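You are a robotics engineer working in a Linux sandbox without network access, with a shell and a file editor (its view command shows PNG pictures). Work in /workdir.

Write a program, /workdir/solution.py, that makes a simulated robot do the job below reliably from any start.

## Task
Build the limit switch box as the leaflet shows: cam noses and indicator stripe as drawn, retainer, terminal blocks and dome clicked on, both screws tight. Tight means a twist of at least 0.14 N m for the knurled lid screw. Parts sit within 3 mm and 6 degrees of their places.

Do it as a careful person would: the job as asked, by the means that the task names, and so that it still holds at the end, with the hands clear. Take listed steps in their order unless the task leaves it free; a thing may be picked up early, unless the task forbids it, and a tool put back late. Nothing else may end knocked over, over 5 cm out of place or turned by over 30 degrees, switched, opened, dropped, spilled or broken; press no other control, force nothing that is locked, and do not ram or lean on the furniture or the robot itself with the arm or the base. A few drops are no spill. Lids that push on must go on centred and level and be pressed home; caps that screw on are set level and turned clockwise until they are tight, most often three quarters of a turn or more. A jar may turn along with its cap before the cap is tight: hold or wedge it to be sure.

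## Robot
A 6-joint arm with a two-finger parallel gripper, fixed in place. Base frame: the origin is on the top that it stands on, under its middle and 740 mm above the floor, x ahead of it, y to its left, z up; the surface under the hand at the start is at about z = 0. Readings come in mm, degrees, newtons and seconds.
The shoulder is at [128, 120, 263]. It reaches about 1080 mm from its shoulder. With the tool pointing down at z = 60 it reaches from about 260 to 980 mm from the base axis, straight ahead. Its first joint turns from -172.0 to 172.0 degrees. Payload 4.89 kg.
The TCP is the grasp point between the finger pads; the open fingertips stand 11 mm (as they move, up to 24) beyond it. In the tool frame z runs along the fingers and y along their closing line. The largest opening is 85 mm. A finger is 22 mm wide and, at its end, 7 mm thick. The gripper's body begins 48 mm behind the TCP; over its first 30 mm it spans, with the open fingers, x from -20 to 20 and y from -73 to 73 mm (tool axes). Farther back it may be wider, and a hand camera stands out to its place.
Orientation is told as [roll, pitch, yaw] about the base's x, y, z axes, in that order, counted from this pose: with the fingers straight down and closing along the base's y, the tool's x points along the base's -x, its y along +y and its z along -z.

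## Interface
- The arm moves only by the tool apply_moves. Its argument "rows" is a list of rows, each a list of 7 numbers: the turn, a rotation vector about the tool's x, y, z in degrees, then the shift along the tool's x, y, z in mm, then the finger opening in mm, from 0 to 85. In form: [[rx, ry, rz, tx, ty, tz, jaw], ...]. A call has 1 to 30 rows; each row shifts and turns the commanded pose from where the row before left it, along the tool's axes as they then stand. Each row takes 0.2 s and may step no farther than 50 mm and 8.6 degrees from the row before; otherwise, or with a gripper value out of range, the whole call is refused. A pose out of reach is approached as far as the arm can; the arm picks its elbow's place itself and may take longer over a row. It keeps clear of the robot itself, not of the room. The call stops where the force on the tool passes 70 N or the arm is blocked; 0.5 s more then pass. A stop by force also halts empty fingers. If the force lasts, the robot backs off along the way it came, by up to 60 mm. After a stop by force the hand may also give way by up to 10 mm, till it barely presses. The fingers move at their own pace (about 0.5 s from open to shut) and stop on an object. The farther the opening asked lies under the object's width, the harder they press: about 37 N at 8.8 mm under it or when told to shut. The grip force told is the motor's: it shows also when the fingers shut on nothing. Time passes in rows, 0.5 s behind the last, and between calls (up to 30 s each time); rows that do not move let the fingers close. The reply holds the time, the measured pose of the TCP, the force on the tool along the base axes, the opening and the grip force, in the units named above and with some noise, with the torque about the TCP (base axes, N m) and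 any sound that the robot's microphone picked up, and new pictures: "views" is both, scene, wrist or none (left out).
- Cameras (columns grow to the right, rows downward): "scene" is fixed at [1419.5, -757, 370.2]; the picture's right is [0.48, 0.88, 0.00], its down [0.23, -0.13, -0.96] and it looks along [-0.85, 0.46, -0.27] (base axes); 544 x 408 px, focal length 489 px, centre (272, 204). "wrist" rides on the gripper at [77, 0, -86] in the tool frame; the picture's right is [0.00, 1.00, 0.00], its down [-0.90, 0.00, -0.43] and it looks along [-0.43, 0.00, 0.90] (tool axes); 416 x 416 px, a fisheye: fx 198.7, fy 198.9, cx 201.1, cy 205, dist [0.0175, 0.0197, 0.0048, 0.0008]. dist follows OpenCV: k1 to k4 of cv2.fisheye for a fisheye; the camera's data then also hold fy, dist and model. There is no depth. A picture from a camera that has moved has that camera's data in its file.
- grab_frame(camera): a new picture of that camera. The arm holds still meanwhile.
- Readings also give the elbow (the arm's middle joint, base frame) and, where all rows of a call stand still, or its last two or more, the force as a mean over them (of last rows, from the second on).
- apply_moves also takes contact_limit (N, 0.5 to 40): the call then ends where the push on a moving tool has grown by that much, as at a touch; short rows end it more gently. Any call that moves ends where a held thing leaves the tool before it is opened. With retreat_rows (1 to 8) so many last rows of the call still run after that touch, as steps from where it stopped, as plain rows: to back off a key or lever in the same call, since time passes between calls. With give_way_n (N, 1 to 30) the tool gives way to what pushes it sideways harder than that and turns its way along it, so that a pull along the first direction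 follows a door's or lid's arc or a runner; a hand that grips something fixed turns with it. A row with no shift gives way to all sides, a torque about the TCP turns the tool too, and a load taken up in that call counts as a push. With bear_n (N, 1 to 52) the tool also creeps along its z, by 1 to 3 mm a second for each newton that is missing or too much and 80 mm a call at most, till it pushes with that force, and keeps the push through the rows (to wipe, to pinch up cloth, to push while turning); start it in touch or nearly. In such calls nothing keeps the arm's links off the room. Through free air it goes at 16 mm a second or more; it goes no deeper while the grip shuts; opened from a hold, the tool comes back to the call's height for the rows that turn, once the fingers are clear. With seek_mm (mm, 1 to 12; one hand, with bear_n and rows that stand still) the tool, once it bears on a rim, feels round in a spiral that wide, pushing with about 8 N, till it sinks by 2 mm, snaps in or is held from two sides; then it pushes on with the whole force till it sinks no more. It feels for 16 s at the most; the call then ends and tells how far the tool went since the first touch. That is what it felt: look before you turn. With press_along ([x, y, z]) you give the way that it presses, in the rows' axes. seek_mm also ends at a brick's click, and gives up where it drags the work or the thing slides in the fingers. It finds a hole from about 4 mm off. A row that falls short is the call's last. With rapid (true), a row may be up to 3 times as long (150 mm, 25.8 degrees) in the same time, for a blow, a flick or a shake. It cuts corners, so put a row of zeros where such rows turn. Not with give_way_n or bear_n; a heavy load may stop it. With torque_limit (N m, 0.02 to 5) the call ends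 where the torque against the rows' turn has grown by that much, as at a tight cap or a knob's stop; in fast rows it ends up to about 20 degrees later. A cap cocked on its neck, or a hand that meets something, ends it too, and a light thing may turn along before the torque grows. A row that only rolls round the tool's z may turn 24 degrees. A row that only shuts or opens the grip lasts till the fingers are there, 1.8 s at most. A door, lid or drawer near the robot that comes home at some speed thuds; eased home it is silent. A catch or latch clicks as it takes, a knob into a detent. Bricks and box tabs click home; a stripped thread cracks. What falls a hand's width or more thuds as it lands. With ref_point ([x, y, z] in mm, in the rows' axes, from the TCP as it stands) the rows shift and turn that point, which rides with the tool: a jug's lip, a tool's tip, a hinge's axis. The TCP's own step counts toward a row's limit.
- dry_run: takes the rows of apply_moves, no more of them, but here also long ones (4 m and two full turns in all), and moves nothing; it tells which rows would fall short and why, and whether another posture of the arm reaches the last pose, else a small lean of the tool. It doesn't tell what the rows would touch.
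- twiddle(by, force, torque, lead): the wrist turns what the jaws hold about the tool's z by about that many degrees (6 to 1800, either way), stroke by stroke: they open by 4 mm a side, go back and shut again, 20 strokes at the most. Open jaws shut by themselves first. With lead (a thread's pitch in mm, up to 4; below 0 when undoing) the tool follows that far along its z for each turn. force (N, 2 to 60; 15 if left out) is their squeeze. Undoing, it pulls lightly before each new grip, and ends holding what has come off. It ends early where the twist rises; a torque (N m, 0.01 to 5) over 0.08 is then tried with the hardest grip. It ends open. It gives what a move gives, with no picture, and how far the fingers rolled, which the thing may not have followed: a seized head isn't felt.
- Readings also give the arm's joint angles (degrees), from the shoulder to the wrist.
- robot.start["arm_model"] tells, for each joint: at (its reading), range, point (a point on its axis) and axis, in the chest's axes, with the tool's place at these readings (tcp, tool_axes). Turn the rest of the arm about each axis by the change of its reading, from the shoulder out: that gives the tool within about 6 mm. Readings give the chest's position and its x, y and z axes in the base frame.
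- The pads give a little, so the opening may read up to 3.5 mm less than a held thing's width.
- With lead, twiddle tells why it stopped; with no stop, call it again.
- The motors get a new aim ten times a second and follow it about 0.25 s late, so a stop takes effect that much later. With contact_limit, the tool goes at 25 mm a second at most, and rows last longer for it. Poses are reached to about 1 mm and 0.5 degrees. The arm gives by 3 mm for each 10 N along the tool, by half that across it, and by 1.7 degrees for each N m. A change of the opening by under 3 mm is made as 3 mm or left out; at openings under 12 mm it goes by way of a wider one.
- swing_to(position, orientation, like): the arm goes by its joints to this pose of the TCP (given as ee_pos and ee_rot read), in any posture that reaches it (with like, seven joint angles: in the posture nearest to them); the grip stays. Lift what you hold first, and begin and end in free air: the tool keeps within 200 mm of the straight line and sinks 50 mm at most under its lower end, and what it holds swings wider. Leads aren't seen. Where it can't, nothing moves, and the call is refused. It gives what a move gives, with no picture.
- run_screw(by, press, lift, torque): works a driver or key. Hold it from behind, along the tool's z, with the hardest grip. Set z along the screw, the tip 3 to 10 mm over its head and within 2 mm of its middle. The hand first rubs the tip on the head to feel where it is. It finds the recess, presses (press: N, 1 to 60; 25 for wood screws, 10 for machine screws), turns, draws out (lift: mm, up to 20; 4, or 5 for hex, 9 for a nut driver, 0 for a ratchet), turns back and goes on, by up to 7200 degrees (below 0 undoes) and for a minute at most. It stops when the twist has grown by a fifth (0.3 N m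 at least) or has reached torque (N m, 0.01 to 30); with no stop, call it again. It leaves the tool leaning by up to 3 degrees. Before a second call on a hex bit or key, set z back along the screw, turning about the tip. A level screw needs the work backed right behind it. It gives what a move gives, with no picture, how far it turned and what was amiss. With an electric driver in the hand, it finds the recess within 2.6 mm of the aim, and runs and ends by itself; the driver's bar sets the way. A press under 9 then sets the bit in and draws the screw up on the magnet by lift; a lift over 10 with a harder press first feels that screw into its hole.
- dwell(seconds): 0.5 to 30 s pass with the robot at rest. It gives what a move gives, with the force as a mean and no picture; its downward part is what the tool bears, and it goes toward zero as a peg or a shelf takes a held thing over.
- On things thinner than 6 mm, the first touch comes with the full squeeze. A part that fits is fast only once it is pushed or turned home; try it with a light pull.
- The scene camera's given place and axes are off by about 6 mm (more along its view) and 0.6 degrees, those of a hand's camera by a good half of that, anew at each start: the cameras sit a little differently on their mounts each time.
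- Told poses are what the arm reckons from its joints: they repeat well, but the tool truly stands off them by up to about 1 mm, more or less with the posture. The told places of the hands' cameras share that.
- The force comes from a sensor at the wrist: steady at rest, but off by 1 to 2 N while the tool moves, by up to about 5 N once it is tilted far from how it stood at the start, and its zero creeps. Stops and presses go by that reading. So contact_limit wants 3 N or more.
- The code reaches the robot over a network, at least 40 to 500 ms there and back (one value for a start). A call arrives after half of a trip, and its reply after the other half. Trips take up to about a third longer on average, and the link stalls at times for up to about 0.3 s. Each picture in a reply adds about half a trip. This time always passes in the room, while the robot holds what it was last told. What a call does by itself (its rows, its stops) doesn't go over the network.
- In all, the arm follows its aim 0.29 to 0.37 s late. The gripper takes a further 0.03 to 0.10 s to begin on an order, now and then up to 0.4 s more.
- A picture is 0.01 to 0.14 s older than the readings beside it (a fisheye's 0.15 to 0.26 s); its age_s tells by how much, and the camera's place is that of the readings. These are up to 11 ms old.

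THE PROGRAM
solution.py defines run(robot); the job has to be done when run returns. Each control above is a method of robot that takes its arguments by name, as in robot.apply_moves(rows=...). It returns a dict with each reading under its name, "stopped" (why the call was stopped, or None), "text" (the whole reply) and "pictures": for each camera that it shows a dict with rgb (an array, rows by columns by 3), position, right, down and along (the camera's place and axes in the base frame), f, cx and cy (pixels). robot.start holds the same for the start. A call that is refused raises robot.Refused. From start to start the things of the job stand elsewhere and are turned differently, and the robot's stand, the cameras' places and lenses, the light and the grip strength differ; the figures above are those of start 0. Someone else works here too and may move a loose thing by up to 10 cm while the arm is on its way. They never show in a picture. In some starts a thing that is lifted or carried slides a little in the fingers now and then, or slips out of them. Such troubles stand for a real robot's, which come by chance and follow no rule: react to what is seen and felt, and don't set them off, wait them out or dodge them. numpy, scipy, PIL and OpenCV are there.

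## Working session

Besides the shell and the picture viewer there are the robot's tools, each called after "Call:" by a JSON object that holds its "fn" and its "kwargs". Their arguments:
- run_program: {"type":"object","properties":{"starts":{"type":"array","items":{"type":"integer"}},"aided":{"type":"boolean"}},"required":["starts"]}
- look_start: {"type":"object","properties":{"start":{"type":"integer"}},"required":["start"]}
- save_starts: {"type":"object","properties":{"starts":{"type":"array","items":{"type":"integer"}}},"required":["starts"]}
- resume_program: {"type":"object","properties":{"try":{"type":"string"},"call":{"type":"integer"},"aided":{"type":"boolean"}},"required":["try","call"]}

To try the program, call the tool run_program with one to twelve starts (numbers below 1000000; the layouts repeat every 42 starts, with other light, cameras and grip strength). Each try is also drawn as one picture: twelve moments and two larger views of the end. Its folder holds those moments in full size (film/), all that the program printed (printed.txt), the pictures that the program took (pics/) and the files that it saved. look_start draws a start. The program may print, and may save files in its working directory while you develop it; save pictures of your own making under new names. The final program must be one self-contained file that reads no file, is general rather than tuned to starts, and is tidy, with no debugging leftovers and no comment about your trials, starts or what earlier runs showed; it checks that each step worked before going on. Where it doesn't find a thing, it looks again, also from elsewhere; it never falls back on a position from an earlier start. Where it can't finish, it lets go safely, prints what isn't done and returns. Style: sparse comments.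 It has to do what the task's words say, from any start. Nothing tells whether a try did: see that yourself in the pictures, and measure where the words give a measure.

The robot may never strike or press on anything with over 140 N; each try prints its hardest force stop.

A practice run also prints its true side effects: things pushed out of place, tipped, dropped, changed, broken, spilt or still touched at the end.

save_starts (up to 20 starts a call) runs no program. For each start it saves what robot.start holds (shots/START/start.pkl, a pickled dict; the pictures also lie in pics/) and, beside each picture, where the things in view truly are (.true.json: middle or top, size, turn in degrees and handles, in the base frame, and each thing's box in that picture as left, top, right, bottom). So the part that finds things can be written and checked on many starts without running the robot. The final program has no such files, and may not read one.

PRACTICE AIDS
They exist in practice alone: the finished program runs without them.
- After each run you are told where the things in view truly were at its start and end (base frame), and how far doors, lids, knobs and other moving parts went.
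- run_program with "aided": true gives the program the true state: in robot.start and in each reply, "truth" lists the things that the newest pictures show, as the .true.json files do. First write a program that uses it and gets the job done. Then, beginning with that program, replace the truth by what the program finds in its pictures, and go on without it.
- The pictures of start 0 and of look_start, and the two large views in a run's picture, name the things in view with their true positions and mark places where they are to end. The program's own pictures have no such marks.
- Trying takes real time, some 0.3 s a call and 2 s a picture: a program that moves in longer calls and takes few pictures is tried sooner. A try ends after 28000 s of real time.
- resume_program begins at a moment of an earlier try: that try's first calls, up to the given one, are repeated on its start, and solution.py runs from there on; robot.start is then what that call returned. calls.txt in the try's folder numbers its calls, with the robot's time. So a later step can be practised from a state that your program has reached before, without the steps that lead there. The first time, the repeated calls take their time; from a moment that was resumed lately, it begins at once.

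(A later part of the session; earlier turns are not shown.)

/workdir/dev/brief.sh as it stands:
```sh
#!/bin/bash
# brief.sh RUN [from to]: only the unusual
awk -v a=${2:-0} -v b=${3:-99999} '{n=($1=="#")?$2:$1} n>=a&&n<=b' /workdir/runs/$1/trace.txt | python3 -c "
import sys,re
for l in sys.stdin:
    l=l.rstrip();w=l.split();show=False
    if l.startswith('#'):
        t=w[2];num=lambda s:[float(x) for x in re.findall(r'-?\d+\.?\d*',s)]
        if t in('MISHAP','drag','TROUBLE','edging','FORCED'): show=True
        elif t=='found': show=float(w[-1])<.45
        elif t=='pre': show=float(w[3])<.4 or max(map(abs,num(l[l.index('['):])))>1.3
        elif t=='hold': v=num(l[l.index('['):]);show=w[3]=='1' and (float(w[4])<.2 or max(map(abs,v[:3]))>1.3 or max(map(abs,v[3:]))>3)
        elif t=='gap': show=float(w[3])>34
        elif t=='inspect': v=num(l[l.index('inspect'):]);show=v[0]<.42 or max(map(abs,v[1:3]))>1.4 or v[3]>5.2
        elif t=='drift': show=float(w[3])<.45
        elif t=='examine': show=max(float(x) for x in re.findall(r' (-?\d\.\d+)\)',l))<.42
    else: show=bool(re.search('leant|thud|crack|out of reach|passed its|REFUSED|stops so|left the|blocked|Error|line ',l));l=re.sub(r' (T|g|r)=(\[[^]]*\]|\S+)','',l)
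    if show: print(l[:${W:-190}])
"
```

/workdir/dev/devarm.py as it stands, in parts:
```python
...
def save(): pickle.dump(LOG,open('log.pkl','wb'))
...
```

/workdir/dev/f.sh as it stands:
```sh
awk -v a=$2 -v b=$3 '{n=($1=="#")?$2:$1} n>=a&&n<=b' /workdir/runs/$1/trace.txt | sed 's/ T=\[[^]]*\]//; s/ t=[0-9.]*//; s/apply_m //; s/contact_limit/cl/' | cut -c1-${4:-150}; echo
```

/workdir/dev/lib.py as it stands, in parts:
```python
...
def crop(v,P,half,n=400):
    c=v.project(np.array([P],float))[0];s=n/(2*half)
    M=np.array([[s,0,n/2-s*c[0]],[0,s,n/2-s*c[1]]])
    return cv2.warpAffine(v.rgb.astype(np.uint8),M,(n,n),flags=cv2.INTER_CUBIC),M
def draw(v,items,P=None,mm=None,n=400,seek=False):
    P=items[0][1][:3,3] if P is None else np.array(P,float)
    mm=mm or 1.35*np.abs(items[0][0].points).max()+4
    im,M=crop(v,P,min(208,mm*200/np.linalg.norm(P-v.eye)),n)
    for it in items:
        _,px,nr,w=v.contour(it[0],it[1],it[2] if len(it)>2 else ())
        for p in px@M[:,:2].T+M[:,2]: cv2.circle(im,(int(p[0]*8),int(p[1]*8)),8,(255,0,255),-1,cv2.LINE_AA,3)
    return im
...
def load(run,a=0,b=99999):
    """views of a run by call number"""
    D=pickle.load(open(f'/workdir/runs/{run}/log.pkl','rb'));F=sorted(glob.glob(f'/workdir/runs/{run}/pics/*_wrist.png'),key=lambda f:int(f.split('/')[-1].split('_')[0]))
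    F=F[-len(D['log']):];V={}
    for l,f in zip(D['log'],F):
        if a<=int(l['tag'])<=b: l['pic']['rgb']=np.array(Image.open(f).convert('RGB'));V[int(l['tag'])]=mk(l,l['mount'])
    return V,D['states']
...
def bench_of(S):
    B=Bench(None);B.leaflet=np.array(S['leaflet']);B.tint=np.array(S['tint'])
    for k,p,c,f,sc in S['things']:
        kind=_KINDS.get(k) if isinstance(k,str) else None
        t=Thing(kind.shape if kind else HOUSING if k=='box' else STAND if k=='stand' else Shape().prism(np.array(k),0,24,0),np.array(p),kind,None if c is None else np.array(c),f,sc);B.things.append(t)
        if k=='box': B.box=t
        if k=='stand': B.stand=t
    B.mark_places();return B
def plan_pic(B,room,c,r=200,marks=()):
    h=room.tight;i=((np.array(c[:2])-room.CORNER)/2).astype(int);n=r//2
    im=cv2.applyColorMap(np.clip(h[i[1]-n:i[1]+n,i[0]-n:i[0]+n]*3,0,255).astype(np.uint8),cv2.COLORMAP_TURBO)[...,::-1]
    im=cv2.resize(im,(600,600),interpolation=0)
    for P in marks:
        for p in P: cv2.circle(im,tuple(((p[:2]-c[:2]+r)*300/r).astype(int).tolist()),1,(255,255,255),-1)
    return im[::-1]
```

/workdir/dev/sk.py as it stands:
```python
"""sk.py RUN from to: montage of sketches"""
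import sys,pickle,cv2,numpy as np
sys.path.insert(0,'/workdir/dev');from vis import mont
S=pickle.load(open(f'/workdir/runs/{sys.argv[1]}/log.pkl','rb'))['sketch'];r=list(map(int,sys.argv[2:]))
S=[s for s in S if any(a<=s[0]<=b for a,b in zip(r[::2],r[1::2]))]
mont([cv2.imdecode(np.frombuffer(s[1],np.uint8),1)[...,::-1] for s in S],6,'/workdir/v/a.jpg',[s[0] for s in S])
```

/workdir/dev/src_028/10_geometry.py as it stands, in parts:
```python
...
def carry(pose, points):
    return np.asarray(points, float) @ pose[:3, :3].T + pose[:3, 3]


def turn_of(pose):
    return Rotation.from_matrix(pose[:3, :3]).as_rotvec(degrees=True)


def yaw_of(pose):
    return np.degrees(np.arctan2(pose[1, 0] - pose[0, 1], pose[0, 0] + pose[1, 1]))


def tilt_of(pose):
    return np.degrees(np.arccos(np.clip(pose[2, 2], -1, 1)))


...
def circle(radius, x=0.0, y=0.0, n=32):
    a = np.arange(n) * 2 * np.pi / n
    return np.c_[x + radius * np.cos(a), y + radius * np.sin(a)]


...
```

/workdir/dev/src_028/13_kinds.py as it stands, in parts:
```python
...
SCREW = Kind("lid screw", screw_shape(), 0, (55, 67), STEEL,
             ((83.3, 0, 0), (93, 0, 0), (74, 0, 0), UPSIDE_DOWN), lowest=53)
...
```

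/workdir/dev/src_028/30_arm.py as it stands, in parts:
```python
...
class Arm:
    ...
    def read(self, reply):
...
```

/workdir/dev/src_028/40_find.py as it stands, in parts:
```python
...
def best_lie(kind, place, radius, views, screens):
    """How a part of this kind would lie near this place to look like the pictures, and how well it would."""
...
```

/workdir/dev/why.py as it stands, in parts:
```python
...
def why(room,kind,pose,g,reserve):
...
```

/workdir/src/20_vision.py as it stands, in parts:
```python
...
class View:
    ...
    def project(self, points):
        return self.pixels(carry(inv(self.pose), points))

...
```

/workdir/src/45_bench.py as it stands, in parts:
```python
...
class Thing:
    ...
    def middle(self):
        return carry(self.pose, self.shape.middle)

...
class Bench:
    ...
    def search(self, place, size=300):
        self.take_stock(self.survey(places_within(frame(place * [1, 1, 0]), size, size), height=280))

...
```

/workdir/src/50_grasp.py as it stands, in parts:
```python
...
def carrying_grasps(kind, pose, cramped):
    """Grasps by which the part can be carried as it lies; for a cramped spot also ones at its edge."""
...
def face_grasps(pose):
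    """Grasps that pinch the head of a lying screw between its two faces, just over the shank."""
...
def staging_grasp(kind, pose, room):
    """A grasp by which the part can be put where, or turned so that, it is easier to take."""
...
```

```bash
cd /workdir && cat > /tmp/z.py <<'EOF'
exec(open('/workdir/dev/lib.py').read())
V,S=load('032_start234',486,502)
D=pickle.load(open('/workdir/runs/032_start234/log.pkl','rb'))
for l in D['log']:
    if int(l['tag']) in (488,492): print([ (t['name'],t.get('middle'),t.get('turn')) for t in l['truth'] if 'screw' in t['name']][:3]); print([t for t in l['truth'] if 'screw' in t['name']][:1])
B=bench_of(S[13]);print(B.box.pose[:3,3])
place=np.array([757.5,-465,B.box.pose[2,3]])
pose,sc=best_lie(SCREW,place,36,[V[488],V[490]],[]);print(pose[:3,3],sc,carry(pose,SCREW.shape.middle),tilt_of(pose))
ims=[]
for k in (488,490,492,496):
    P=carry(pose,SCREW.shape.middle)
    ims.append(crop(V[k],P,45*200/np.linalg.norm(P-V[k].eye),400)[0])
for k in (488,490,492,496): ims.append(draw(V[k],[(SCREW.shape,pose)],P,45))
Image.fromarray(np.vstack([np.hstack(ims[:4]),np.hstack(ims[4:])])).save('/workdir/v/a.jpg',quality=92)
EOF
python3 /tmp/z.py
```

```text
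[('knurled lid screw', None, None), ('knurled lid screw', None, None)]
[{'name': 'knurled lid screw', 'centre': [755.0, -466.0, 6.0], 'size': [17.0, 17.0, 67.0], 'yaw': -117.0, 'tilt': 84, 'foot_top_z': [-6.0, 19.0]}]
[('knurled lid screw', None, None), ('knurled lid screw', None, None)]
[{'name': 'knurled lid screw', 'centre': [755.0, -466.0, 6.0], 'size': [17.0, 17.0, 67.0], 'yaw': -117.0, 'tilt': 84, 'foot_top_z': [-6.0, 19.0]}]
[ 586.79 -190.89   -0.69]
[ 741.19 -496.56   -1.29] 0.5656006237586937 [ 755.76 -466.58    3.71] 81.46479114015004
```

View /workdir/v/a.jpg

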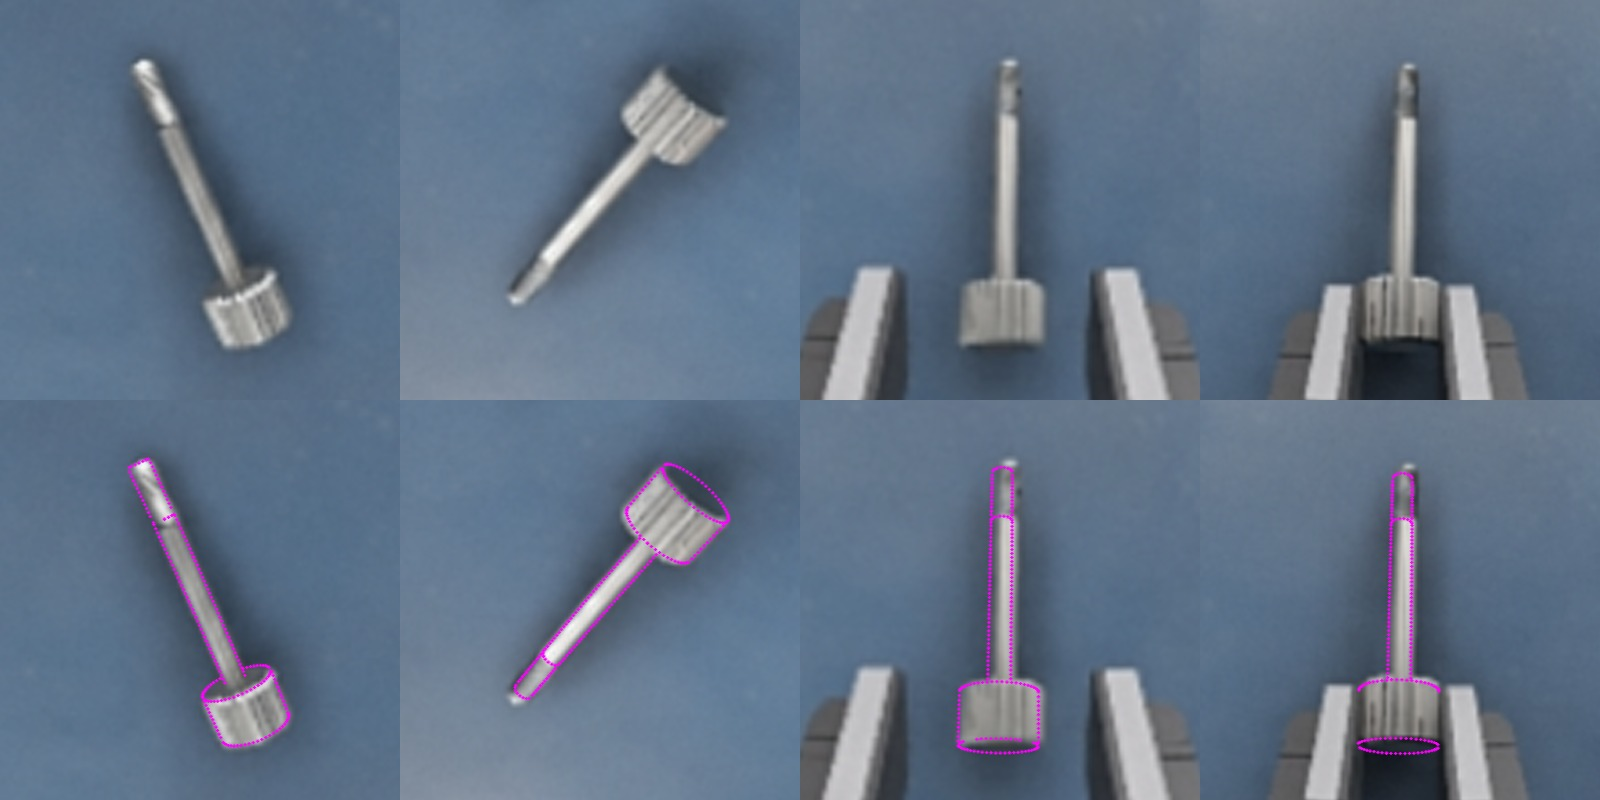

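```bash
cd /workdir && cat > /tmp/z.py <<'EOF'
exec(open('/workdir/dev/lib.py').read())
V,S=load('032_start234',486,502)
D=pickle.load(open('/workdir/runs/032_start234/log.pkl','rb'))
ims=[]
for c,j in D['sketch']:
    if c in (496,500): ims.append(cv2.resize(cv2.imdecode(np.frombuffer(j,np.uint8),1)[40:200,80:160,::-1],(300,600),interpolation=cv2.INTER_CUBIC))
ims=ims[:2]
for k in (496,500):
    v=V[k];im=cv2.resize(v.rgb.astype(np.uint8)[120:300,160:250],(300,600),interpolation=cv2.INTER_CUBIC)
    for z in (0,10,20,30,40):
      for x in (0,20,40):
        p=(v.project(carry(v.tool,[(x,0,z)]))[0]+.5-[160,120])*600/180-.5;cv2.circle(im,tuple(np.round(p).astype(int).tolist()),1,(255,0,0),-1)
    ims.append(im)
print(V[496].mount[:3,3],turn_of(V[496].mount))
Image.fromarray(np.hstack(ims)).save('/workdir/v/a.jpg',quality=92)
EOF
python3 /tmp/z.py; grep "hold 1 " runs/032_start234/trace.txt | awk 'NR%2' | cut -c1-70 | paste - - 
```

```text
[ 0.57 -1.98 -2.25] [-0.09  0.12 -0.65]
# 54 hold 1 0.52 [ 0.3  0.2 -0. ] [ 0. -0.  0.]	# 90 hold 1 0.39 [-0.  -0.2  0. ] [-0.  -0.  -0.4]
# 132 hold 1 0.54 [ 0.1 -0.   0. ] [-0.  -0.  -0.2]	# 155 hold 1 0.59 [ 0.  0. -0.] [ 0. -0.  0.]
# 178 hold 1 0.52 [-0.   0.1  0. ] [-0.  -0.   0.2]	# 205 hold 1 0.16 [ 0.  -0.1  0. ] [ 0. -0. -0.]
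# 222 hold 1 0.5 [-0.1  0.2 -0. ] [-0.  -0.  -0.8]	# 248 hold 1 0.62 [-0.  -0.1  0. ] [ 0.   0.  -0.3]
# 271 hold 1 0.16 [ 0.1 -0.1  0. ] [ 0.  -0.   0.2]	# 288 hold 1 0.5 [-0.1  0.1 -0. ] [-0.  -0.  -0.5]
# 311 hold 1 0.61 [-0.1  0.2 -0. ] [0.  0.  0.1]	# 358 hold 1 0.28 [0.  0.3 0. ] [-0.  -0.   0.7]
# 405 hold 1 0.64 [0. 0. 0.] [ 0.   0.  -0.3]	# 443 hold 1 0.47 [0.4 0.1 0. ] [ 0.  -0.  -0.1]
# 476 hold 1 0.73 [ 0.1 -0.  -0. ] [ 0.  -0.1  0.1]	# 500 hold 1 0.46 [-0.2  0.3 -0. ] [-0.   0.   0.2]
```

View /workdir/v/a.jpg

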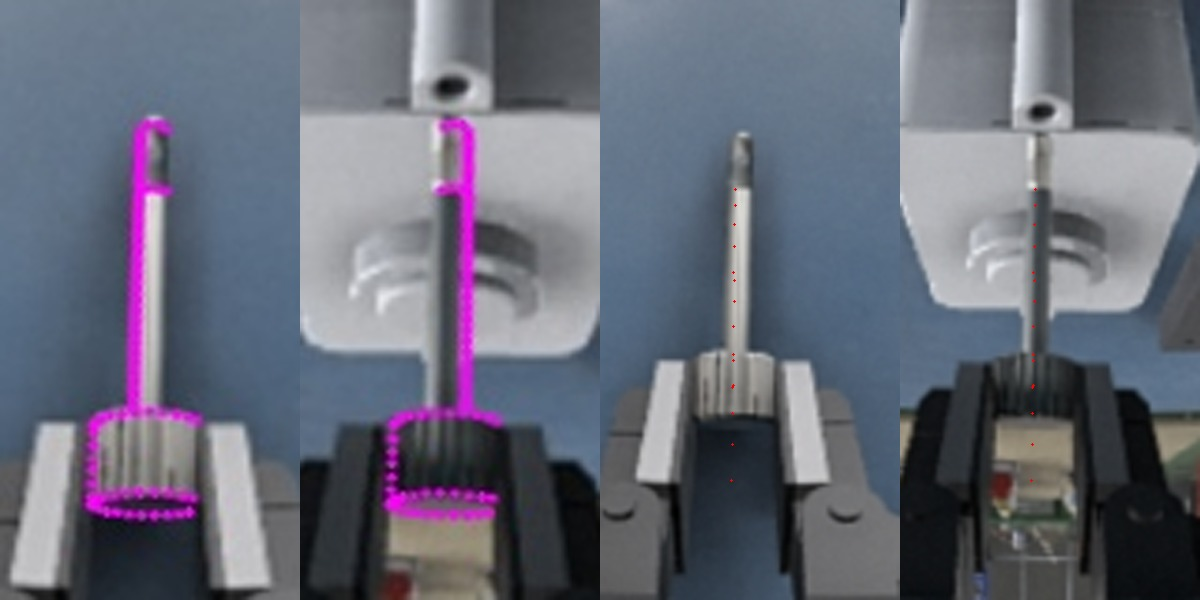

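```bash
cd /workdir && cat > dev/t_screw.py <<'EOF'
import re,glob,pickle,numpy as np
for r in sorted(glob.glob('/workdir/runs/0[23][0-9]_*')):
    if int(r.split('/')[-1][:3])<25 or r.split('/')[-1][:3]=='030': continue
    try: L=[l.rstrip() for l in open(r+'/trace.txt') if l.startswith('#')];D=pickle.load(open(r+'/log.pkl','rb'))
    except Exception: continue
    T={int(l['tag']):l['truth'] for l in D['log']}
    for i,l in enumerate(L):
        if 'found lid screw' in l and 'fitting' in L[i+1]:
            c=int(l.split()[1]);v=[float(x) for x in re.findall(r'-?\d+\.?\d*',l[l.index('['):])]
            ts=[t for t in T[c] or [] if 'screw' in t['name']]
            t=min(ts,key=lambda t:np.hypot(t['centre'][0]-v[0],t['centre'][1]-v[1])) if ts else {}
            gaps=[]
            for m in L[i+2:]:
                if ' gap ' in m: gaps.append(m.split()[3])
                if 'MISHAP' in m: gaps.append('M');break
                if 'inspect' in m: break
            print(r.split('/')[-1][:3],r.split('start')[-1],c,'z',v[2],'tilt',int(v[4]),'true',t.get('tilt'),t.get('centre',[0]*3)[2],'|',*gaps)
EOF
python3 dev/t_screw.py > /tmp/ts.txt; wc -l /tmp/ts.txt; sort -k5 -n /tmp/ts.txt | cut -c1-62 | awk '{printf "%-60s%s", $0, (NR%2?" ":"\n")}'
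```

```text
109 /tmp/ts.txt
032 234 490 z -1.5 tilt 82 true 84 6.0 | 53.5 50.5 48.8 -3.5 027 112 568 z 0.2 tilt 79 true 84 6.0 | 53.8 31.2 1.9       
032 240 586 z 0.2 tilt 81 true 84 6.0 | 3.9                  027 80 556 z 0.5 tilt 81 true 84 6.0 | 19.1 4.9             
026 67 528 z 0.9 tilt 83 true 84 6.0 | 3.5                   027 77 565 z 0.9 tilt 81 true 84 6.0 | 7.6 3.8              
028 70 591 z 0.9 tilt 80 true 84 6.0 | 18.1 3.8              032 238 531 z 0.9 tilt 81 true 84 6.0 | 4.2                 
027 140 604 z 1.0 tilt 83 true 84 6.0 | 4.2                  026 71 517 z 1.2 tilt 83 true 84 6.0 | 3.5                  
027 140 571 z 1.2 tilt 83 true 84 6.0 | 3.6                  027 74 529 z 1.2 tilt 81 true 84 6.0 | 53.6 51.0 -2.0       
032 210 480 z 1.2 tilt 83 true 84 6.0 | 3.5                  026 66 516 z 1.4 tilt 83 true 84 6.0 | 2.8                  
026 67 465 z 1.4 tilt 83 true 84 6.0 | 3.9                   029 206 565 z 1.4 tilt 82 true 84 6.0 | M                   
025 139 504 z 1.5 tilt 83 true 84 6.0 | 3.2                  027 78 501 z 1.5 tilt 83 true 84 7.0 | 4.6                  
029 200 600 z 1.5 tilt 83 true 84 6.0 | M                    029 205 592 z 1.5 tilt 81 true 84 7.0 | 7.2 4.2             
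029 208 582 z 1.5 tilt 83 true 84 6.0 | 2.9                  027 106 523 z 1.6 tilt 83 true 84 6.0 | 53.6 50.8 49.3 -3.8 
029 206 583 z 1.6 tilt 83 true 84 7.0 | 6.1                  026 63 447 z 1.7 tilt 83 true 84 6.0 | 53.9 51.2 -2.8       
027 111 573 z 1.7 tilt 83 true 84 6.0 | 54.1 3.4             026 100 495 z 1.8 tilt 83 true 84 6.0 | 4.0                 
026 100 542 z 1.8 tilt 83 true 84 6.0 | 3.4                  027 106 473 z 1.8 tilt 83 true 84 6.0 | 3.1                 
027 111 553 z 1.8 tilt 83 true 84 6.0 | M                    027 82 582 z 1.8 tilt 83 true 84 6.0 | 3.1                  
029 200 633 z 1.8 tilt 83 true 84 6.0 | M                    032 239 560 z 1.8 tilt 83 true 84 6.0 | 3.3                 
025 104 550 z 1.9 tilt 83 true 84 6.0 | 3.8                  025 54 563 z 1.9 tilt 83 true 84 6.0 | 54.1 4.0             
026 63 519 z 1.9 tilt 83 true 84 6.0 | 7.5 3.7               027 111 504 z 1.9 tilt 83 true 84 6.0 | 2.7                 
027 78 548 z 1.9 tilt 83 true 84 6.0 | 3.9                   028 70 654 z 1.9 tilt 83 true 84 6.0 | 3.6                  
029 203 548 z 1.9 tilt 83 true 84 6.0 | 3.6                  029 203 633 z 1.9 tilt 83 true 84 6.0 | 4.0                 
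029 204 529 z 1.9 tilt 83 true 84 7.0 | 4.2                  029 207 606 z 1.9 tilt 83 true 84 6.0 | 3.2                 
032 210 527 z 1.9 tilt 83 true 84 6.0 | 3.3                  025 48 589 z 2.0 tilt 83 true 84 7.0 | 3.7                  
025 50 576 z 2.0 tilt 83 true 84 6.0 | 3.1                   025 54 614 z 2.0 tilt 83 true 84 6.0 | 4.0                  
026 61 509 z 2.0 tilt 83 true 84 6.0 | 4.1                   026 65 512 z 2.0 tilt 83 true 84 6.0 | 3.5                  
026 65 560 z 2.0 tilt 83 true 84 6.0 | 52.5 4.1              027 79 510 z 2.0 tilt 83 true 84 6.0 | 3.6                  
029 200 615 z 2.0 tilt 83 true 84 6.0 | M                    029 200 650 z 2.0 tilt 83 true 84 6.0 | 3.9                 
029 202 619 z 2.0 tilt 83 true 84 6.0 | 12.2 3.9             029 211 552 z 2.0 tilt 83 true 84 6.0 | 3.9                 
025 139 555 z 2.1 tilt 83 true 84 6.0 | 4.0                  025 59 604 z 2.1 tilt 83 true 84 6.0 | 3.1                  
026 61 462 z 2.1 tilt 83 true 84 6.0 | 3.9                   026 67 511 z 2.1 tilt 83 true 84 6.0 | M                    
026 86 574 z 2.1 tilt 83 true 84 6.0 | 3.4                   027 77 517 z 2.1 tilt 83 true 84 6.0 | 3.6                  
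029 201 600 z 2.1 tilt 83 true 84 7.0 | 3.7                  032 202 605 z 2.1 tilt 83 true 84 7.0 | 3.7                 
032 235 482 z 2.1 tilt 83 true 84 6.0 | 3.5                  032 238 578 z 2.1 tilt 83 true 84 6.0 | 4.3                 
032 239 616 z 2.1 tilt 83 true 84 6.0 | 3.6                  026 68 546 z 2.2 tilt 83 true 84 6.0 | 4.4                  
026 71 564 z 2.2 tilt 83 true 84 6.0 | 3.7                   027 112 621 z 2.3 tilt 83 true 84 6.0 | 4.5                 
027 81 572 z 2.3 tilt 83 true 84 6.0 | 3.2                   032 235 515 z 2.3 tilt 83 true 84 6.0 | 52.0 2.7            
025 53 529 z 2.4 tilt 83 true 84 6.0 | M                     025 60 691 z 2.4 tilt 83 true 84 6.0 | 4.3                  
026 68 498 z 2.4 tilt 83 true 84 6.0 | 3.5                   027 74 639 z 2.4 tilt 83 true 84 7.0 | 4.4                  
027 82 539 z 2.4 tilt 83 true 84 6.0 | 3.6                   025 45 507 z 2.5 tilt 83 true 84 6.0 | 4.0                  
025 45 575 z 2.5 tilt 83 true 84 7.0 | 4.5                   025 50 629 z 2.5 tilt 83 true 84 7.0 | 4.3                  
025 51 582 z 2.5 tilt 83 true 84 6.0 | 4.1                   029 209 607 z 2.5 tilt 83 true 84 6.0 | 4.3                 
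025 104 606 z 2.6 tilt 83 true 84 6.0 | 7.9 4.2              025 53 580 z 2.6 tilt 83 true 84 6.0 | 3.9                  
025 60 644 z 2.6 tilt 83 true 84 6.0 | 4.2                   027 81 621 z 2.6 tilt 83 true 84 6.0 | 4.0                  
029 208 535 z 2.6 tilt 83 true 84 6.0 | 3.3                  025 53 547 z 2.7 tilt 83 true 84 6.0 | 4.0                  
027 80 508 z 2.7 tilt 83 true 84 7.0 | 4.4                   029 205 544 z 2.7 tilt 81 true 84 7.0 | 4.5                 
029 206 517 z 2.7 tilt 83 true 84 6.0 | 4.0                  029 209 550 z 2.7 tilt 83 true 84 7.0 | 3.6                 
029 211 587 z 2.7 tilt 83 true 84 6.0 | 3.7                  025 139 538 z 2.8 tilt 83 true 84 6.0 | M                   
026 86 616 z 2.8 tilt 83 true 84 6.0 | 7.8 3.9               028 115 454 z 2.8 tilt 83 true 84 6.0 | 3.3                 
029 204 562 z 2.8 tilt 83 true 84 6.0 | 5.8                  032 202 653 z 2.8 tilt 83 true 84 6.0 | 4.6                 
026 66 559 z 2.9 tilt 83 true 84 6.0 | 3.9                   027 74 578 z 2.9 tilt 83 true 84 6.0 | 3.5                  
029 201 552 z 2.9 tilt 83 true 84 7.0 | 4.2                  025 51 525 z 3.0 tilt 83 true 84 6.0 | 4.1                  
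027 79 559 z 3.0 tilt 83 true 84 7.0 | 4.7                   029 200 683 z 3.0 tilt 83 true 84 7.0 | 4.4                 
028 115 510 z 3.1 tilt 83 true 84 6.0 | 3.9                  029 202 563 z 3.1 tilt 83 true 84 6.0 | 4.3                 
032 240 539 z 3.1 tilt 83 true 84 6.0 | 5.4                  025 48 541 z 3.3 tilt 83 true 84 6.0 | 4.0                  
025 59 664 z 3.3 tilt 83 true 84 7.0 | 4.5                   032 202 587 z 3.4 tilt 83 true 84 6.0 | M                   
029 207 663 z 6.1 tilt 86 true 84 7.0 | 52.9 2.4             
```

```bash
cd /workdir && for a in "027_start106 529 548" "026_start63 453 472" "027_start74 535 556" "027_start111 579 588" "025_start54 569 578" "026_start65 566 575" "032_start235 521 530" "029_start207 669 678"; do set -- $a; echo == $1; sh dev/f.sh $1 $2 $3 230 | grep "seek_mm\|^# .* \(gap\|hold 1\|inspect\|MISHAP\|drift\)" | sed 's/F=.*first touch//; s/, n:3, j:0//' | cut -c1-130; done
```

```text
== 027_start106
# 529 hold 1 0.68 [ 0.2 -0.3  0.2] [ 0.4 -0.  -0.5]
# 532 hold 1 0.71 [-0.  -0.4 -0. ] [ 0.  0. -0.]
# 532 drift 0.61 [-0.2  0.1 -0.2] 0.15
# 534 gap 53.6 [-0.2  1. ]
535 {bear_n:10, seek_mm:4} p=[589.9, 88.7, 154.3] r=[1.3, -43.4, -76.3] : [0.6, -0.6, -2.6]
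# 537 gap 50.8 [0.1 0.2]
538 {bear_n:10, seek_mm:5} p=[593.6, 92.7, 152.8] r=[0.8, -43.3, -75.5] : [3.6, 4.0, -1.7]
# 540 gap 49.3 [4.6 3.9]
541 {bear_n:10, seek_mm:6} p=[595.9, 95.9, 98.3] r=[1.3, -43.5, -76.0] : [1.6, 3.4, -54.4] | stopped in row 3: it sank and bears a
# 543 gap -3.8 [6.1 7.6]
== 026_start63
# 453 hold 1 0.6 [ 0.4 -0.8  0.4] [ 0.2 -0.  -0.2]
# 456 hold 1 0.63 [-0.1  0.6  0. ] [ 0.  -0.   1.1]
# 456 drift 0.59 [-0.4  0.1  0. ] 0.01
# 458 gap 53.9 [-0.3 -0.5]
459 {bear_n:10, seek_mm:4} p=[444.8, 88.1, 155.5] r=[0.0, -43.8, -42.7] : [-0.7, 0.3, -2.6]
# 461 gap 51.2 [-2.  -0.4]
462 {bear_n:10, seek_mm:5} p=[438.6, 82.9, 101.1] r=[-0.8, -42.4, -43.1] : [-5.6, -4.7, -54.5] | stopped in row 3: it sank and bea
# 464 gap -2.8 [-7.7 -5. ]
# 472 inspect lid screw 0.52 [-7.9  5.  -0.5] [ 0.  -0.7 -0. ]
== 027_start74
# 535 hold 1 0.6 [-0.1  0.3 -0.1] [-0.3  0.   0.3]
# 538 hold 1 0.71 [-0.2  0.  -0. ] [-0.  0.  0.]
# 538 drift 0.59 [-0.7  0.7  0.7] -0.0
# 540 gap 53.6 [0.2 0.9]
541 {bear_n:10, seek_mm:4} p=[420.7, -355.8, 155.2] r=[-0.7, -42.6, -59.0] : [0.1, 0.4, -2.7]
# 543 gap 51.0 [-0.3  1.3]
544 {bear_n:10, seek_mm:5} p=[412.5, -357.0, 102.2] r=[-1.6, -39.6, -57.6] : [-7.6, -1.7, -53.0] | stopped in row 3: it sank and b
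# 546 gap -2.0 [-8.  0.]
# 554 inspect lid screw 0.4 [-5.4  1.  -1.4] [-0.4 -0.1  0. ]
# 556 MISHAP the lid screw is not where it was
== 027_start111
# 579 hold 1 0.64 [ 0.2 -1.3  0.3] [ 0.5 -0.  -0.4]
# 582 hold 1 0.59 [ 0.   0.4 -0. ] [-0.   0.   0.1]
# 582 drift 0.61 [ 0.2 -0.5 -0.2] -0.06
# 584 gap 54.1 [0.2 0.4]
585 {bear_n:10, seek_mm:4} p=[571.9, -356.3, 108.3] r=[1.3, -35.4, -90.0] : [-1.0, -0.1, -50.4] | stopped in row 3: it sank and be
# 587 gap 3.4 [-0.7  0.3]
== 025_start54
# 570 hold 1 0.51 [0.4 0.2 0.5] [ 0.1 -0.  -0.1]
# 573 hold 1 0.6 [-0.2  0.2 -0. ] [-0.   0.   0.7]
# 573 drift 0.62 [-0.4  0.2  0.3] -0.0
# 575 gap 54.1 [0.1 0.2]
576 {bear_n:10, seek_mm:4} p=[419.5, -354.5, 108.8] r=[-0.4, -35.2, -60.1] : [-0.5, 1.1, -49.9] | stopped in row 3: it sank and be
# 578 gap 4.0 [-0.9  1.8]
== 026_start65
# 566 hold 1 0.68 [0.5 0.9 0.6] [-0.9 -0.   0.9]
# 569 hold 1 0.58 [-0.2  1.2 -0. ] [0.  0.  1.3]
# 569 drift 0.65 [-0.3 -0.1 -0.2] 0.2
# 571 gap 52.5 [ 0.2 -0.7]
572 {bear_n:10, seek_mm:4} p=[559.2, -262.5, 108.8] r=[-1.9, -35.9, -27.9] : [0.2, 0.1, -3.7] | stopped in row 3: it sank and bear
# 574 gap 4.1 [ 0.1 -0.4]
== 032_start235
# 521 hold 1 0.52 [ 0.1 -1.3  0.1] [ 1.2 -0.  -1.4]
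# 524 hold 1 0.46 [ 0.   2.2 -0. ] [ 0.  -0.   1.9]
# 524 drift 0.63 [-0.8 -0.8  0.4] 0.14
# 526 gap 52.0 [-0.1  0.3]
527 {bear_n:10, seek_mm:4} p=[626.2, -181.9, 106.8] r=[-0.3, -44.9, 43.2] : [-1.1, 0.6, -1.1]
# 529 gap 2.7 [-1.5  1.6]
== 029_start207
# 669 hold 1 0.52 [0.3 0.  0.4] [ 0.2 -0.  -0.2]
# 672 hold 1 0.53 [-0.2 -2.4 -0. ] [ 0.  0. -4.]
# 672 drift 0.58 [ 0.6 -0.1  0.5] 0.07
# 674 gap 52.9 [-0.  -0.1]
675 {bear_n:10, seek_mm:4} p=[572.0, -354.4, 107.4] r=[3.4, -38.0, -94.8] : [-0.1, -0.2, -50.4] | stopped in row 3: it sank and be
# 677 gap 2.4 [-0.4  0. ]
```

```bash
cd /workdir && cat > dev/t_insp.py <<'EOF'
import re,glob,collections,numpy as np
np.set_printoptions(suppress=True,precision=1,linewidth=200)
A=collections.defaultdict(list);rej=[]
for r in sorted(glob.glob('/workdir/runs/0[2-9][0-9]_*')):
    n=r.split('/')[-1]
    if int(n[:3])<25 or n[:3]=='030' or n=='032_start237': continue
    try: L=[l.rstrip() for l in open(r+'/trace.txt') if l.startswith('#')]
    except Exception: continue
    for i,l in enumerate(L[:-1]):
        if l.split()[2]=='inspect':
            name=re.search(r'inspect ([a-z ]+) ',l).group(1);v=[float(x) for x in re.findall(r'-?\d+\.?\d*',l[l.index('inspect'):])]
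            nx=L[i+1].split()[2]
            if nx=='CHECKPOINT': A[name].append(v)
            elif nx=='press': A[name+' (to press)'].append(v)
            elif nx=='inspect' and name=='lid screw': A[name+' (to turn)'].append(v)
            else: rej.append(n+' '+l+' -> '+nx)
for k,v in sorted(A.items()):
    v=np.array(v);print(f'{k:34s}',len(v),'score min %.2f'%v[:,0].min(),'xy max %.1f'%np.hypot(v[:,1],v[:,2]).max(),'z',np.percentile(v[:,3],[0,50,90,100]),'tilt max %.1f'%np.hypot(v[:,4],v[:,5]).max(),'yaw max %.1f'%abs(v[:,6]).max())
print(*rej,sep='\n')
EOF
python3 dev/t_insp.py
```

```text
blue terminal block                52 score min 0.58 xy max 0.5 z [-0.4  0.3  0.7  0.9] tilt max 1.0 yaw max 2.3
blue terminal block (to press)     31 score min 0.60 xy max 0.9 z [1.  1.4 1.8 2. ] tilt max 1.2 yaw max 1.9
bush                               56 score min 0.63 xy max 1.3 z [-1.1 -0.6  0.2  0.4] tilt max 0.9 yaw max 0.0
bush (to press)                    56 score min 0.64 xy max 1.1 z [-0.9  5.2  7.5  8.5] tilt max 0.8 yaw max 0.0
dome                               48 score min 0.23 xy max 0.7 z [-1.3 -0.1  0.2  0.4] tilt max 1.3 yaw max 0.0
dome (to press)                    48 score min 0.24 xy max 1.1 z [0.5 1.  1.3 1.4] tilt max 0.8 yaw max 0.0
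green cam                          56 score min 0.51 xy max 1.6 z [-0.4  1.2  1.9  2. ] tilt max 0.9 yaw max 3.2
grey terminal block                51 score min 0.49 xy max 1.4 z [-0.5  0.2  0.4  0.8] tilt max 1.9 yaw max 1.6
grey terminal block (to press)     31 score min 0.51 xy max 1.4 z [0.8 1.4 1.7 1.8] tilt max 1.6 yaw max 1.0
indicator drum                     49 score min 0.59 xy max 1.6 z [-1.4 -0.6 -0.2  0.1] tilt max 1.3 yaw max 2.2
insulator                          54 score min 0.64 xy max 0.7 z [-0.3  0.2  0.8  1. ] tilt max 1.2 yaw max 1.1
lid                                51 score min 0.69 xy max 0.7 z [-0.7 -0.3  0.   0.4] tilt max 0.7 yaw max 0.5
lid screw                          98 score min 0.52 xy max 2.0 z [-1.7 -0.5  0.   0.3] tilt max 1.3 yaw max 0.0
lid screw (to turn)                118 score min 0.34 xy max 7.0 z [-3.1  3.2  3.8  4.3] tilt max 1.7 yaw max 0.0
microswitch                        107 score min 0.39 xy max 0.9 z [-1.6  0.5  1.   1.8] tilt max 1.3 yaw max 2.5
red cam                            56 score min 0.50 xy max 1.6 z [-2.   0.1  1.   1.8] tilt max 1.1 yaw max 3.4
retainer                           52 score min 0.68 xy max 0.8 z [-0.3  0.6  1.1  1.6] tilt max 0.9 yaw max 1.4
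retainer (to press)                43 score min 0.69 xy max 1.1 z [0.8 1.8 2.2 3.6] tilt max 1.0 yaw max 2.0
shaft                              56 score min 0.34 xy max 1.1 z [-3.4 -1.1 -0.6  0.1] tilt max 1.0 yaw max 3.0
spacer                             56 score min 0.51 xy max 2.0 z [-0.3  0.9  1.7  2.3] tilt max 0.7 yaw max 0.0
yellow terminal block              52 score min 0.60 xy max 0.7 z [-0.3  0.3  0.5  0.9] tilt max 1.5 yaw max 1.4
yellow terminal block (to press)   36 score min 0.63 xy max 0.9 z [0.8 1.4 1.7 2. ] tilt max 1.3 yaw max 1.9
026_start63 # 472 inspect lid screw 0.52 [-7.9  5.  -0.5] [ 0.  -0.7 -0. ] -> pre
027_start106 # 551 inspect lid screw 0.55 [ 9.3  2.7 -0.9] [-0.1  1.7  0. ] -> pre
027_start112 # 195 inspect spacer 0.53 [-2.4 -0.6  0.9] [ 0.  -0.4  0. ] -> pre
027_start74 # 554 inspect lid screw 0.4 [-5.4  1.  -1.4] [-0.4 -0.1  0. ] -> pre
027_start74 # 560 inspect lid screw 0.37 [-5.6  0.8 -0.7] [-0.4  0.2  0. ] -> pre
029_start202 # 704 inspect dome 0.19 [-0.8  1.9  9.2] [-0.9 -0.5 -0. ] -> MISHAP
032_start226 # 227 inspect microswitch 0.43 [ 1.3  0.5 -3.2] [-0.9 -0.2 -0.4] -> examine
032_start234 # 519 inspect lid screw 0.52 [-4.5 -2.3 -2.8] [ 2.5 -0.6 -0. ] -> pre
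032_start234 # 534 inspect lid screw 0.46 [-2.9 -4.9 -1.9] [ 0.3 -2.3  0. ] -> TROUBLE
032_start478 # 516 inspect lid 0.24 [2.3 0.8 4.7] [1.7 0.4 0.2] -> large
```

```bash
cd /workdir && W=170 bash dev/brief.sh 032_start478 | head -24; python3 dev/sk.py 032_start478 495 540
```

```text
# 134 MISHAP the red cam does not go in
# 239 pre 0.03 0.79 [ 2.3  3.6 -0. ]
# 239 MISHAP the insulator is not where it was
# 243 examine [ 312.8 -346.7    3.9] {insulato:(0.04 -0.01)}
# 446 examine [ 522.5 -852.5   12. ] {shaft:(0.3 0.3), insulato:(0.31 0.27), grey ter:(0.27 0.27), lid scre:(0.35 0.35), dome:(0.19 0.18)}
512 apply_m {n:20, j:0} t=1157.3 p=[136.6, -416.3, 216.2] F=[0.5, -1.0, -0.6] o=0.0 stopped in row 4: the held thing left the tool; the commanded pose is now the measured
# 512 MISHAP the lid has left the fingers
# 516 inspect lid 0.24 [2.3 0.8 4.7] [1.7 0.4 0.2]
# 553 MISHAP the lid screw can't be reached
# 557 MISHAP the lid screw can't be reached
# 561 MISHAP the lid screw can't be reached
# 565 MISHAP the lid screw can't be reached
# 569 MISHAP the lid screw can't be reached
# 569 TROUBLE Traceback (most recent call last):
```

View /workdir/v/a.jpg

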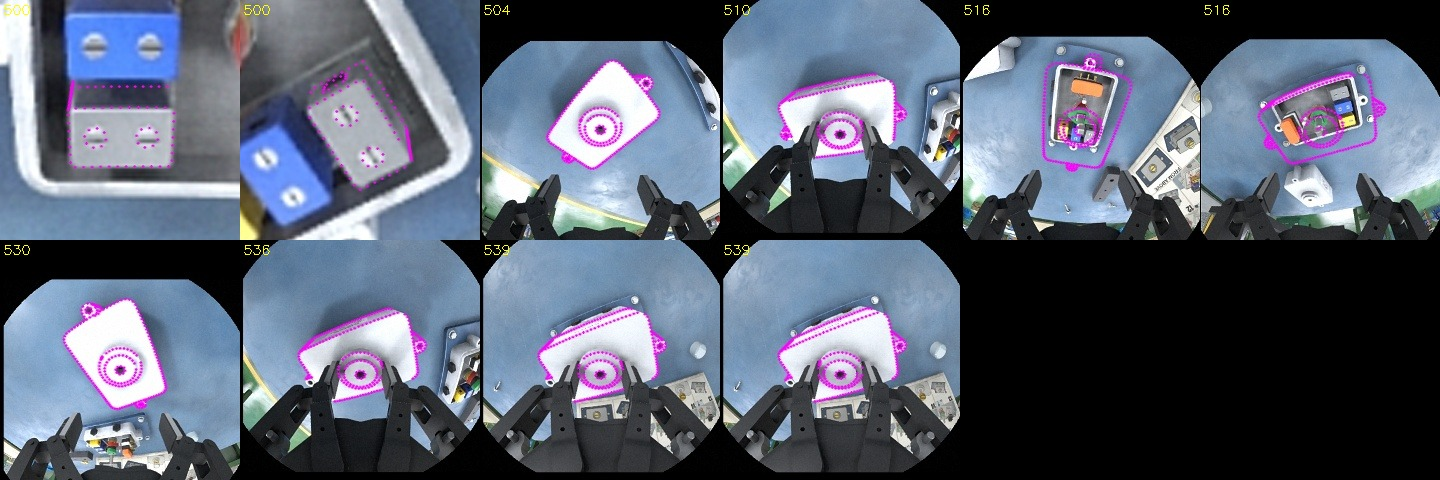

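```bash
cd /workdir && sh dev/f.sh 032_start478 545 570 170; grep "^#" runs/032_start478/trace.txt | awk '$2>=120 && $2<=150 || $2>=228 && $2<=262' | cut -c1-140; python3 dev/sk.py 032_start478 232 262
```

```text
545 {n:6, j:54} p=[329.5, -500.2, 157.1] r=[0.0, -0.2, -22.4] F=[0.24, -0.68, -0.32] o=54.0 g=0.1 
546 {n:6, j:85} p=[363.7, -512.0, 142.1] r=[0.0, -15.0, -19.6] F=[0.62, -0.38, 0.91] o=85.2 g=0.1 
547 pic 162
548 {n:19, j:85} p=[302.2, -523.5, 141.5] r=[0.0, -14.9, -139.7] F=[0.87, -2.14, -0.39] o=85.2 g=0.1 
549 pic 163
# 549 inspect lid 0.75 [ 0.2 -0.5 -0.6] [-0.4  0.1  0.1]
# 549 CHECKPOINT 13 t 1228.5 real 1514 cpu 136
550 {n:15, j:85} p=[536.8, -876.7, 90.5] r=[0.3, -30.0, -100.0] F=[1.12, -3.04, 0.7] o=85.2 g=0.1 
551 pic 164
552 {n:15, j:85} p=[552.6, -868.7, 90.5] r=[0.0, -30.1, -19.7] F=[0.76, -0.07, 0.98] o=85.2 g=0.1 
553 pic 165
# 553 examine [ 538.3 -864.     5.1] {lid scre:(0.49 0.49)}
# 553 found lid screw [ 566.6 -881.5    2. ] -123 83 0.49
# 553 way []
# 553 MISHAP the lid screw can't be reached
# 553 way []
554 {n:5, j:85} p=[553.1, -868.3, 91.4] r=[-0.1, -30.1, -19.7] F=[0.73, 0.13, 0.77] o=85.2 g=0.0 
555 pic 166
556 {n:15, j:85} p=[536.2, -876.9, 91.1] r=[0.3, -29.9, -99.9] F=[0.85, -3.22, 0.7] o=85.2 g=0.2 
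557 pic 167
# 557 examine [ 538.5 -863.3    5.9] {lid scre:(0.51 0.51)}
# 557 found lid screw [ 566.3 -881.3    2.5] -123 83 0.51
# 557 way []
# 557 MISHAP the lid screw can't be reached
# 557 way []
558 {n:5, j:85} p=[536.5, -877.0, 91.9] r=[0.3, -29.9, -99.9] F=[0.86, -3.19, 0.67] o=85.2 g=0.1 
559 pic 168
560 {n:15, j:85} p=[551.8, -867.7, 92.4] r=[0.0, -30.0, -19.7] F=[0.97, 0.22, 0.97] o=85.2 g=0.0 
561 pic 169
# 561 examine [ 538.2 -863.1    6.4] {lid scre:(0.5 0.5)}
# 561 found lid screw [ 566.3 -881.5    2.2] -123 83 0.5
# 561 way []
# 561 MISHAP the lid screw can't be reached
# 561 way []
562 {n:5, j:85} p=[551.8, -867.7, 92.3] r=[0.1, -30.0, -19.7] F=[0.78, 0.16, 0.91] o=85.2 g=0.0 
563 pic 170
564 {n:15, j:85} p=[536.6, -877.2, 91.6] r=[-0.2, -29.9, -99.7] F=[1.1, -3.17, 0.92] o=85.2 g=0.1 
565 pic 171
# 565 examine [ 538.3 -863.3    6.1] {lid scre:(0.49 0.49)}
# 565 found lid screw [ 566.4 -881.4    2. ] -123 83 0.49
# 565 way []
# 565 MISHAP the lid screw can't be reached
# 565 way []
566 {n:5, j:85} p=[536.6, -877.2, 91.6] r=[-0.2, -29.9, -99.7] F=[1.09, -3.16, 0.89] o=85.2 g=0.0 
567 pic 172
568 {n:15, j:85} p=[551.4, -868.3, 91.9] r=[0.1, -29.9, -20.0] F=[1.04, -0.04, 0.82] o=85.2 g=0.1 
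569 pic 173
# 569 examine [ 538.3 -863.2    5.9] {lid scre:(0.48 0.48)}
# 569 found lid screw [ 566.1 -881.4    1.9] -123 83 0.48
# 569 way []
# 569 MISHAP the lid screw can't be reached
# 569 TROUBLE Traceback (most recent call last):
570 {n:9, j:85} p=[551.7, -867.2, 219.8] r=[0.1, -29.9, -20.0] F=[0.8, 0.08, 0.97] o=85.2 g=0.1 

# 121 gap 2.8 [0.3 0. ]
# 124 gap 2.7 [-0.6  0.8]
# 127 gap 2.6 [-0.8  1. ]
# 130 gap 2.8 [1.5 0.4]
# 134 MISHAP the red cam does not go in
# 142 examine [ 190.5 -562.4    6.7] {red cam:(0.78 0.78)}
# 142 found red cam [ 189.7 -565.2   -0.8] 81 0 0.78
# 142 fitting 0 0 0 37
# 144 pre 0.79 0.78 [ 0.   0.1 -0.1]
# 147 closed 22.8 22.8 37.3
# 148 hold 1 0.62 [-0.1 -0.   0. ] [-0.  -0.  -0.2]
# 233 inspect microswitch 0.56 [-0.   0.4 -0.4] [-0.5 -0.  -0.1]
# 233 CHECKPOINT 6 t 504.2 real 696 cpu 34
# 237 examine [ 312.5 -347.5   12. ] {shaft:(0.18 0.18), insulato:(0.79 0.79), lid scre:(0.21 0.2), dome:(0.15 0.15)}
# 237 found insulator [ 312.8 -346.7   -0.1] 90 0 0.79
# 237 fitting 1 0 0 48
# 239 pre 0.03 0.79 [ 2.3  3.6 -0. ]
# 239 MISHAP the insulator is not where it was
# 243 examine [ 312.8 -346.7    3.9] {insulato:(0.04 -0.01)}
# 253 examine [ 380.  -356.2   12. ] {shaft:(0.18 0.18), insulato:(0.8 0.8), lid scre:(0.22 0.22), dome:(0.2 0.2)}
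# 253 found insulator [ 381.2 -356.5   -0.6] 92 0 0.8
# 253 fitting 1 0 0 48
# 255 pre 0.83 0.8 [0.1 0.1 0.1]
# 258 closed 33.9 33.9 36.0
# 259 hold 1 0.74 [0.1 0.  0. ] [ 0.  -0.  -0.4]
# 262 hold 1 0.72 [-0.1 -0.  -0. ] [ 0.   0.  -0.2]
# 262 hold 29 0.71 [-0.1  0.1  0. ] [-0.   0.1 -0.2]
# 262 drift 0.73 [ 0.1  0.4 -0. ] 0.02
```

```bash
cd /workdir && cat dev/why.py; cat > /tmp/z.py <<'EOF'
exec(open('/workdir/dev/lib.py').read());exec(open('/workdir/dev/why.py').read())
V,S=load('032_start478',551,553)
B=bench_of(S[13])
for t in B.things: print(t.kind.name if t.kind else '-',t.middle.round(),t.fixed, np.ptp(t.corners,axis=0).round()) if not t.fixed or not t.kind else None
th=min((t for t in B.things if t.kind is SCREW),key=lambda t:np.linalg.norm(t.middle[:2]-[538,-863]))
room=B.room(th);print(room.unseen_height,B.leaflet[:2,3],yaw_of(B.leaflet),S[13]['trail'])
for cr in (0,1): print(collections.Counter(why(room,th.kind,th.pose,g,.1) for g in carrying_grasps(th.kind,th.pose,cr) if np.isfinite(g.cost)))
print(collections.Counter(why(room,th.kind,th.pose,g,.1) for g in face_grasps(th.pose)))
print(staging_grasp(th.kind,th.pose,room))
Image.fromarray(plan_pic(B,room,[400,-560],500,[th.corners])).save('/workdir/v/a.jpg')
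EOF
python3 /tmp/z.py
```

```text
import collections
def why(room,kind,pose,g,reserve):
    tools=np.array([raised(g.tool,h) for h in (0,20,40)])
    r,first,last,links=posture(tools)
    if not r.all():
        w=tools[:,:3,3]-HAND_LENGTH*tools[:,:3,2]-SHOULDER
        return 'reach:'+('last' if (abs(last)>168).any() else 'first' if (first<MAST_BEARING).any() else 'mast' if not (np.linalg.norm(links[..., :2] - MAST, axis=2) > LINK_RADII + 48).all() else 'span')
    over=links[...,2]-room.height(room.wide,links)-LINK_RADII
    if not (over[:,5:]>6+3*reserve).all(): return 'over'
    if not (board_gap(room.leaflet,links)>LINK_RADII+12+12*reserve).all(): return 'board'
    op=round(g.width+5);points=np.vstack([hand_points(op),hand_points(round(g.width))]);body=points[points[:,2]<-30]
    if room.clearance(tools[:1],points,room.tight)<=.3: return 'fingers'
    if room.clearance(tools[:1],body,room.tight)<=6: return 'body'
    if room.route(room.hub,tools[-1],points) is None: return 'route'
    return 'ok'
- [ 330. -500.   38.] True [106. 189.  59.]
- [ 444. -715.   13.] True [ 40. 150.  28.]
lid screw [ 538. -864.    5.] False [62. 44. 19.]
lid screw [ 528. -856.    8.] False [62. 45. 18.]
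dome [ 452. -270.   11.] False [41. 41. 25.]
- [ 355. -921.   12.] False [35. 82. 24.]
- [ 525. -722.   12.] False [55. 55. 24.]
56 [ 524.7  -436.65] -98.9496621057597 [(0, 0, 0)]
Counter({'reach:span': 109, 'fingers': 52, 'reach:last': 19, 'over': 2})
Counter({'reach:span': 477, 'fingers': 149, 'reach:last': 58})
Counter({'reach:span': 8, 'fingers': 2})
None
```

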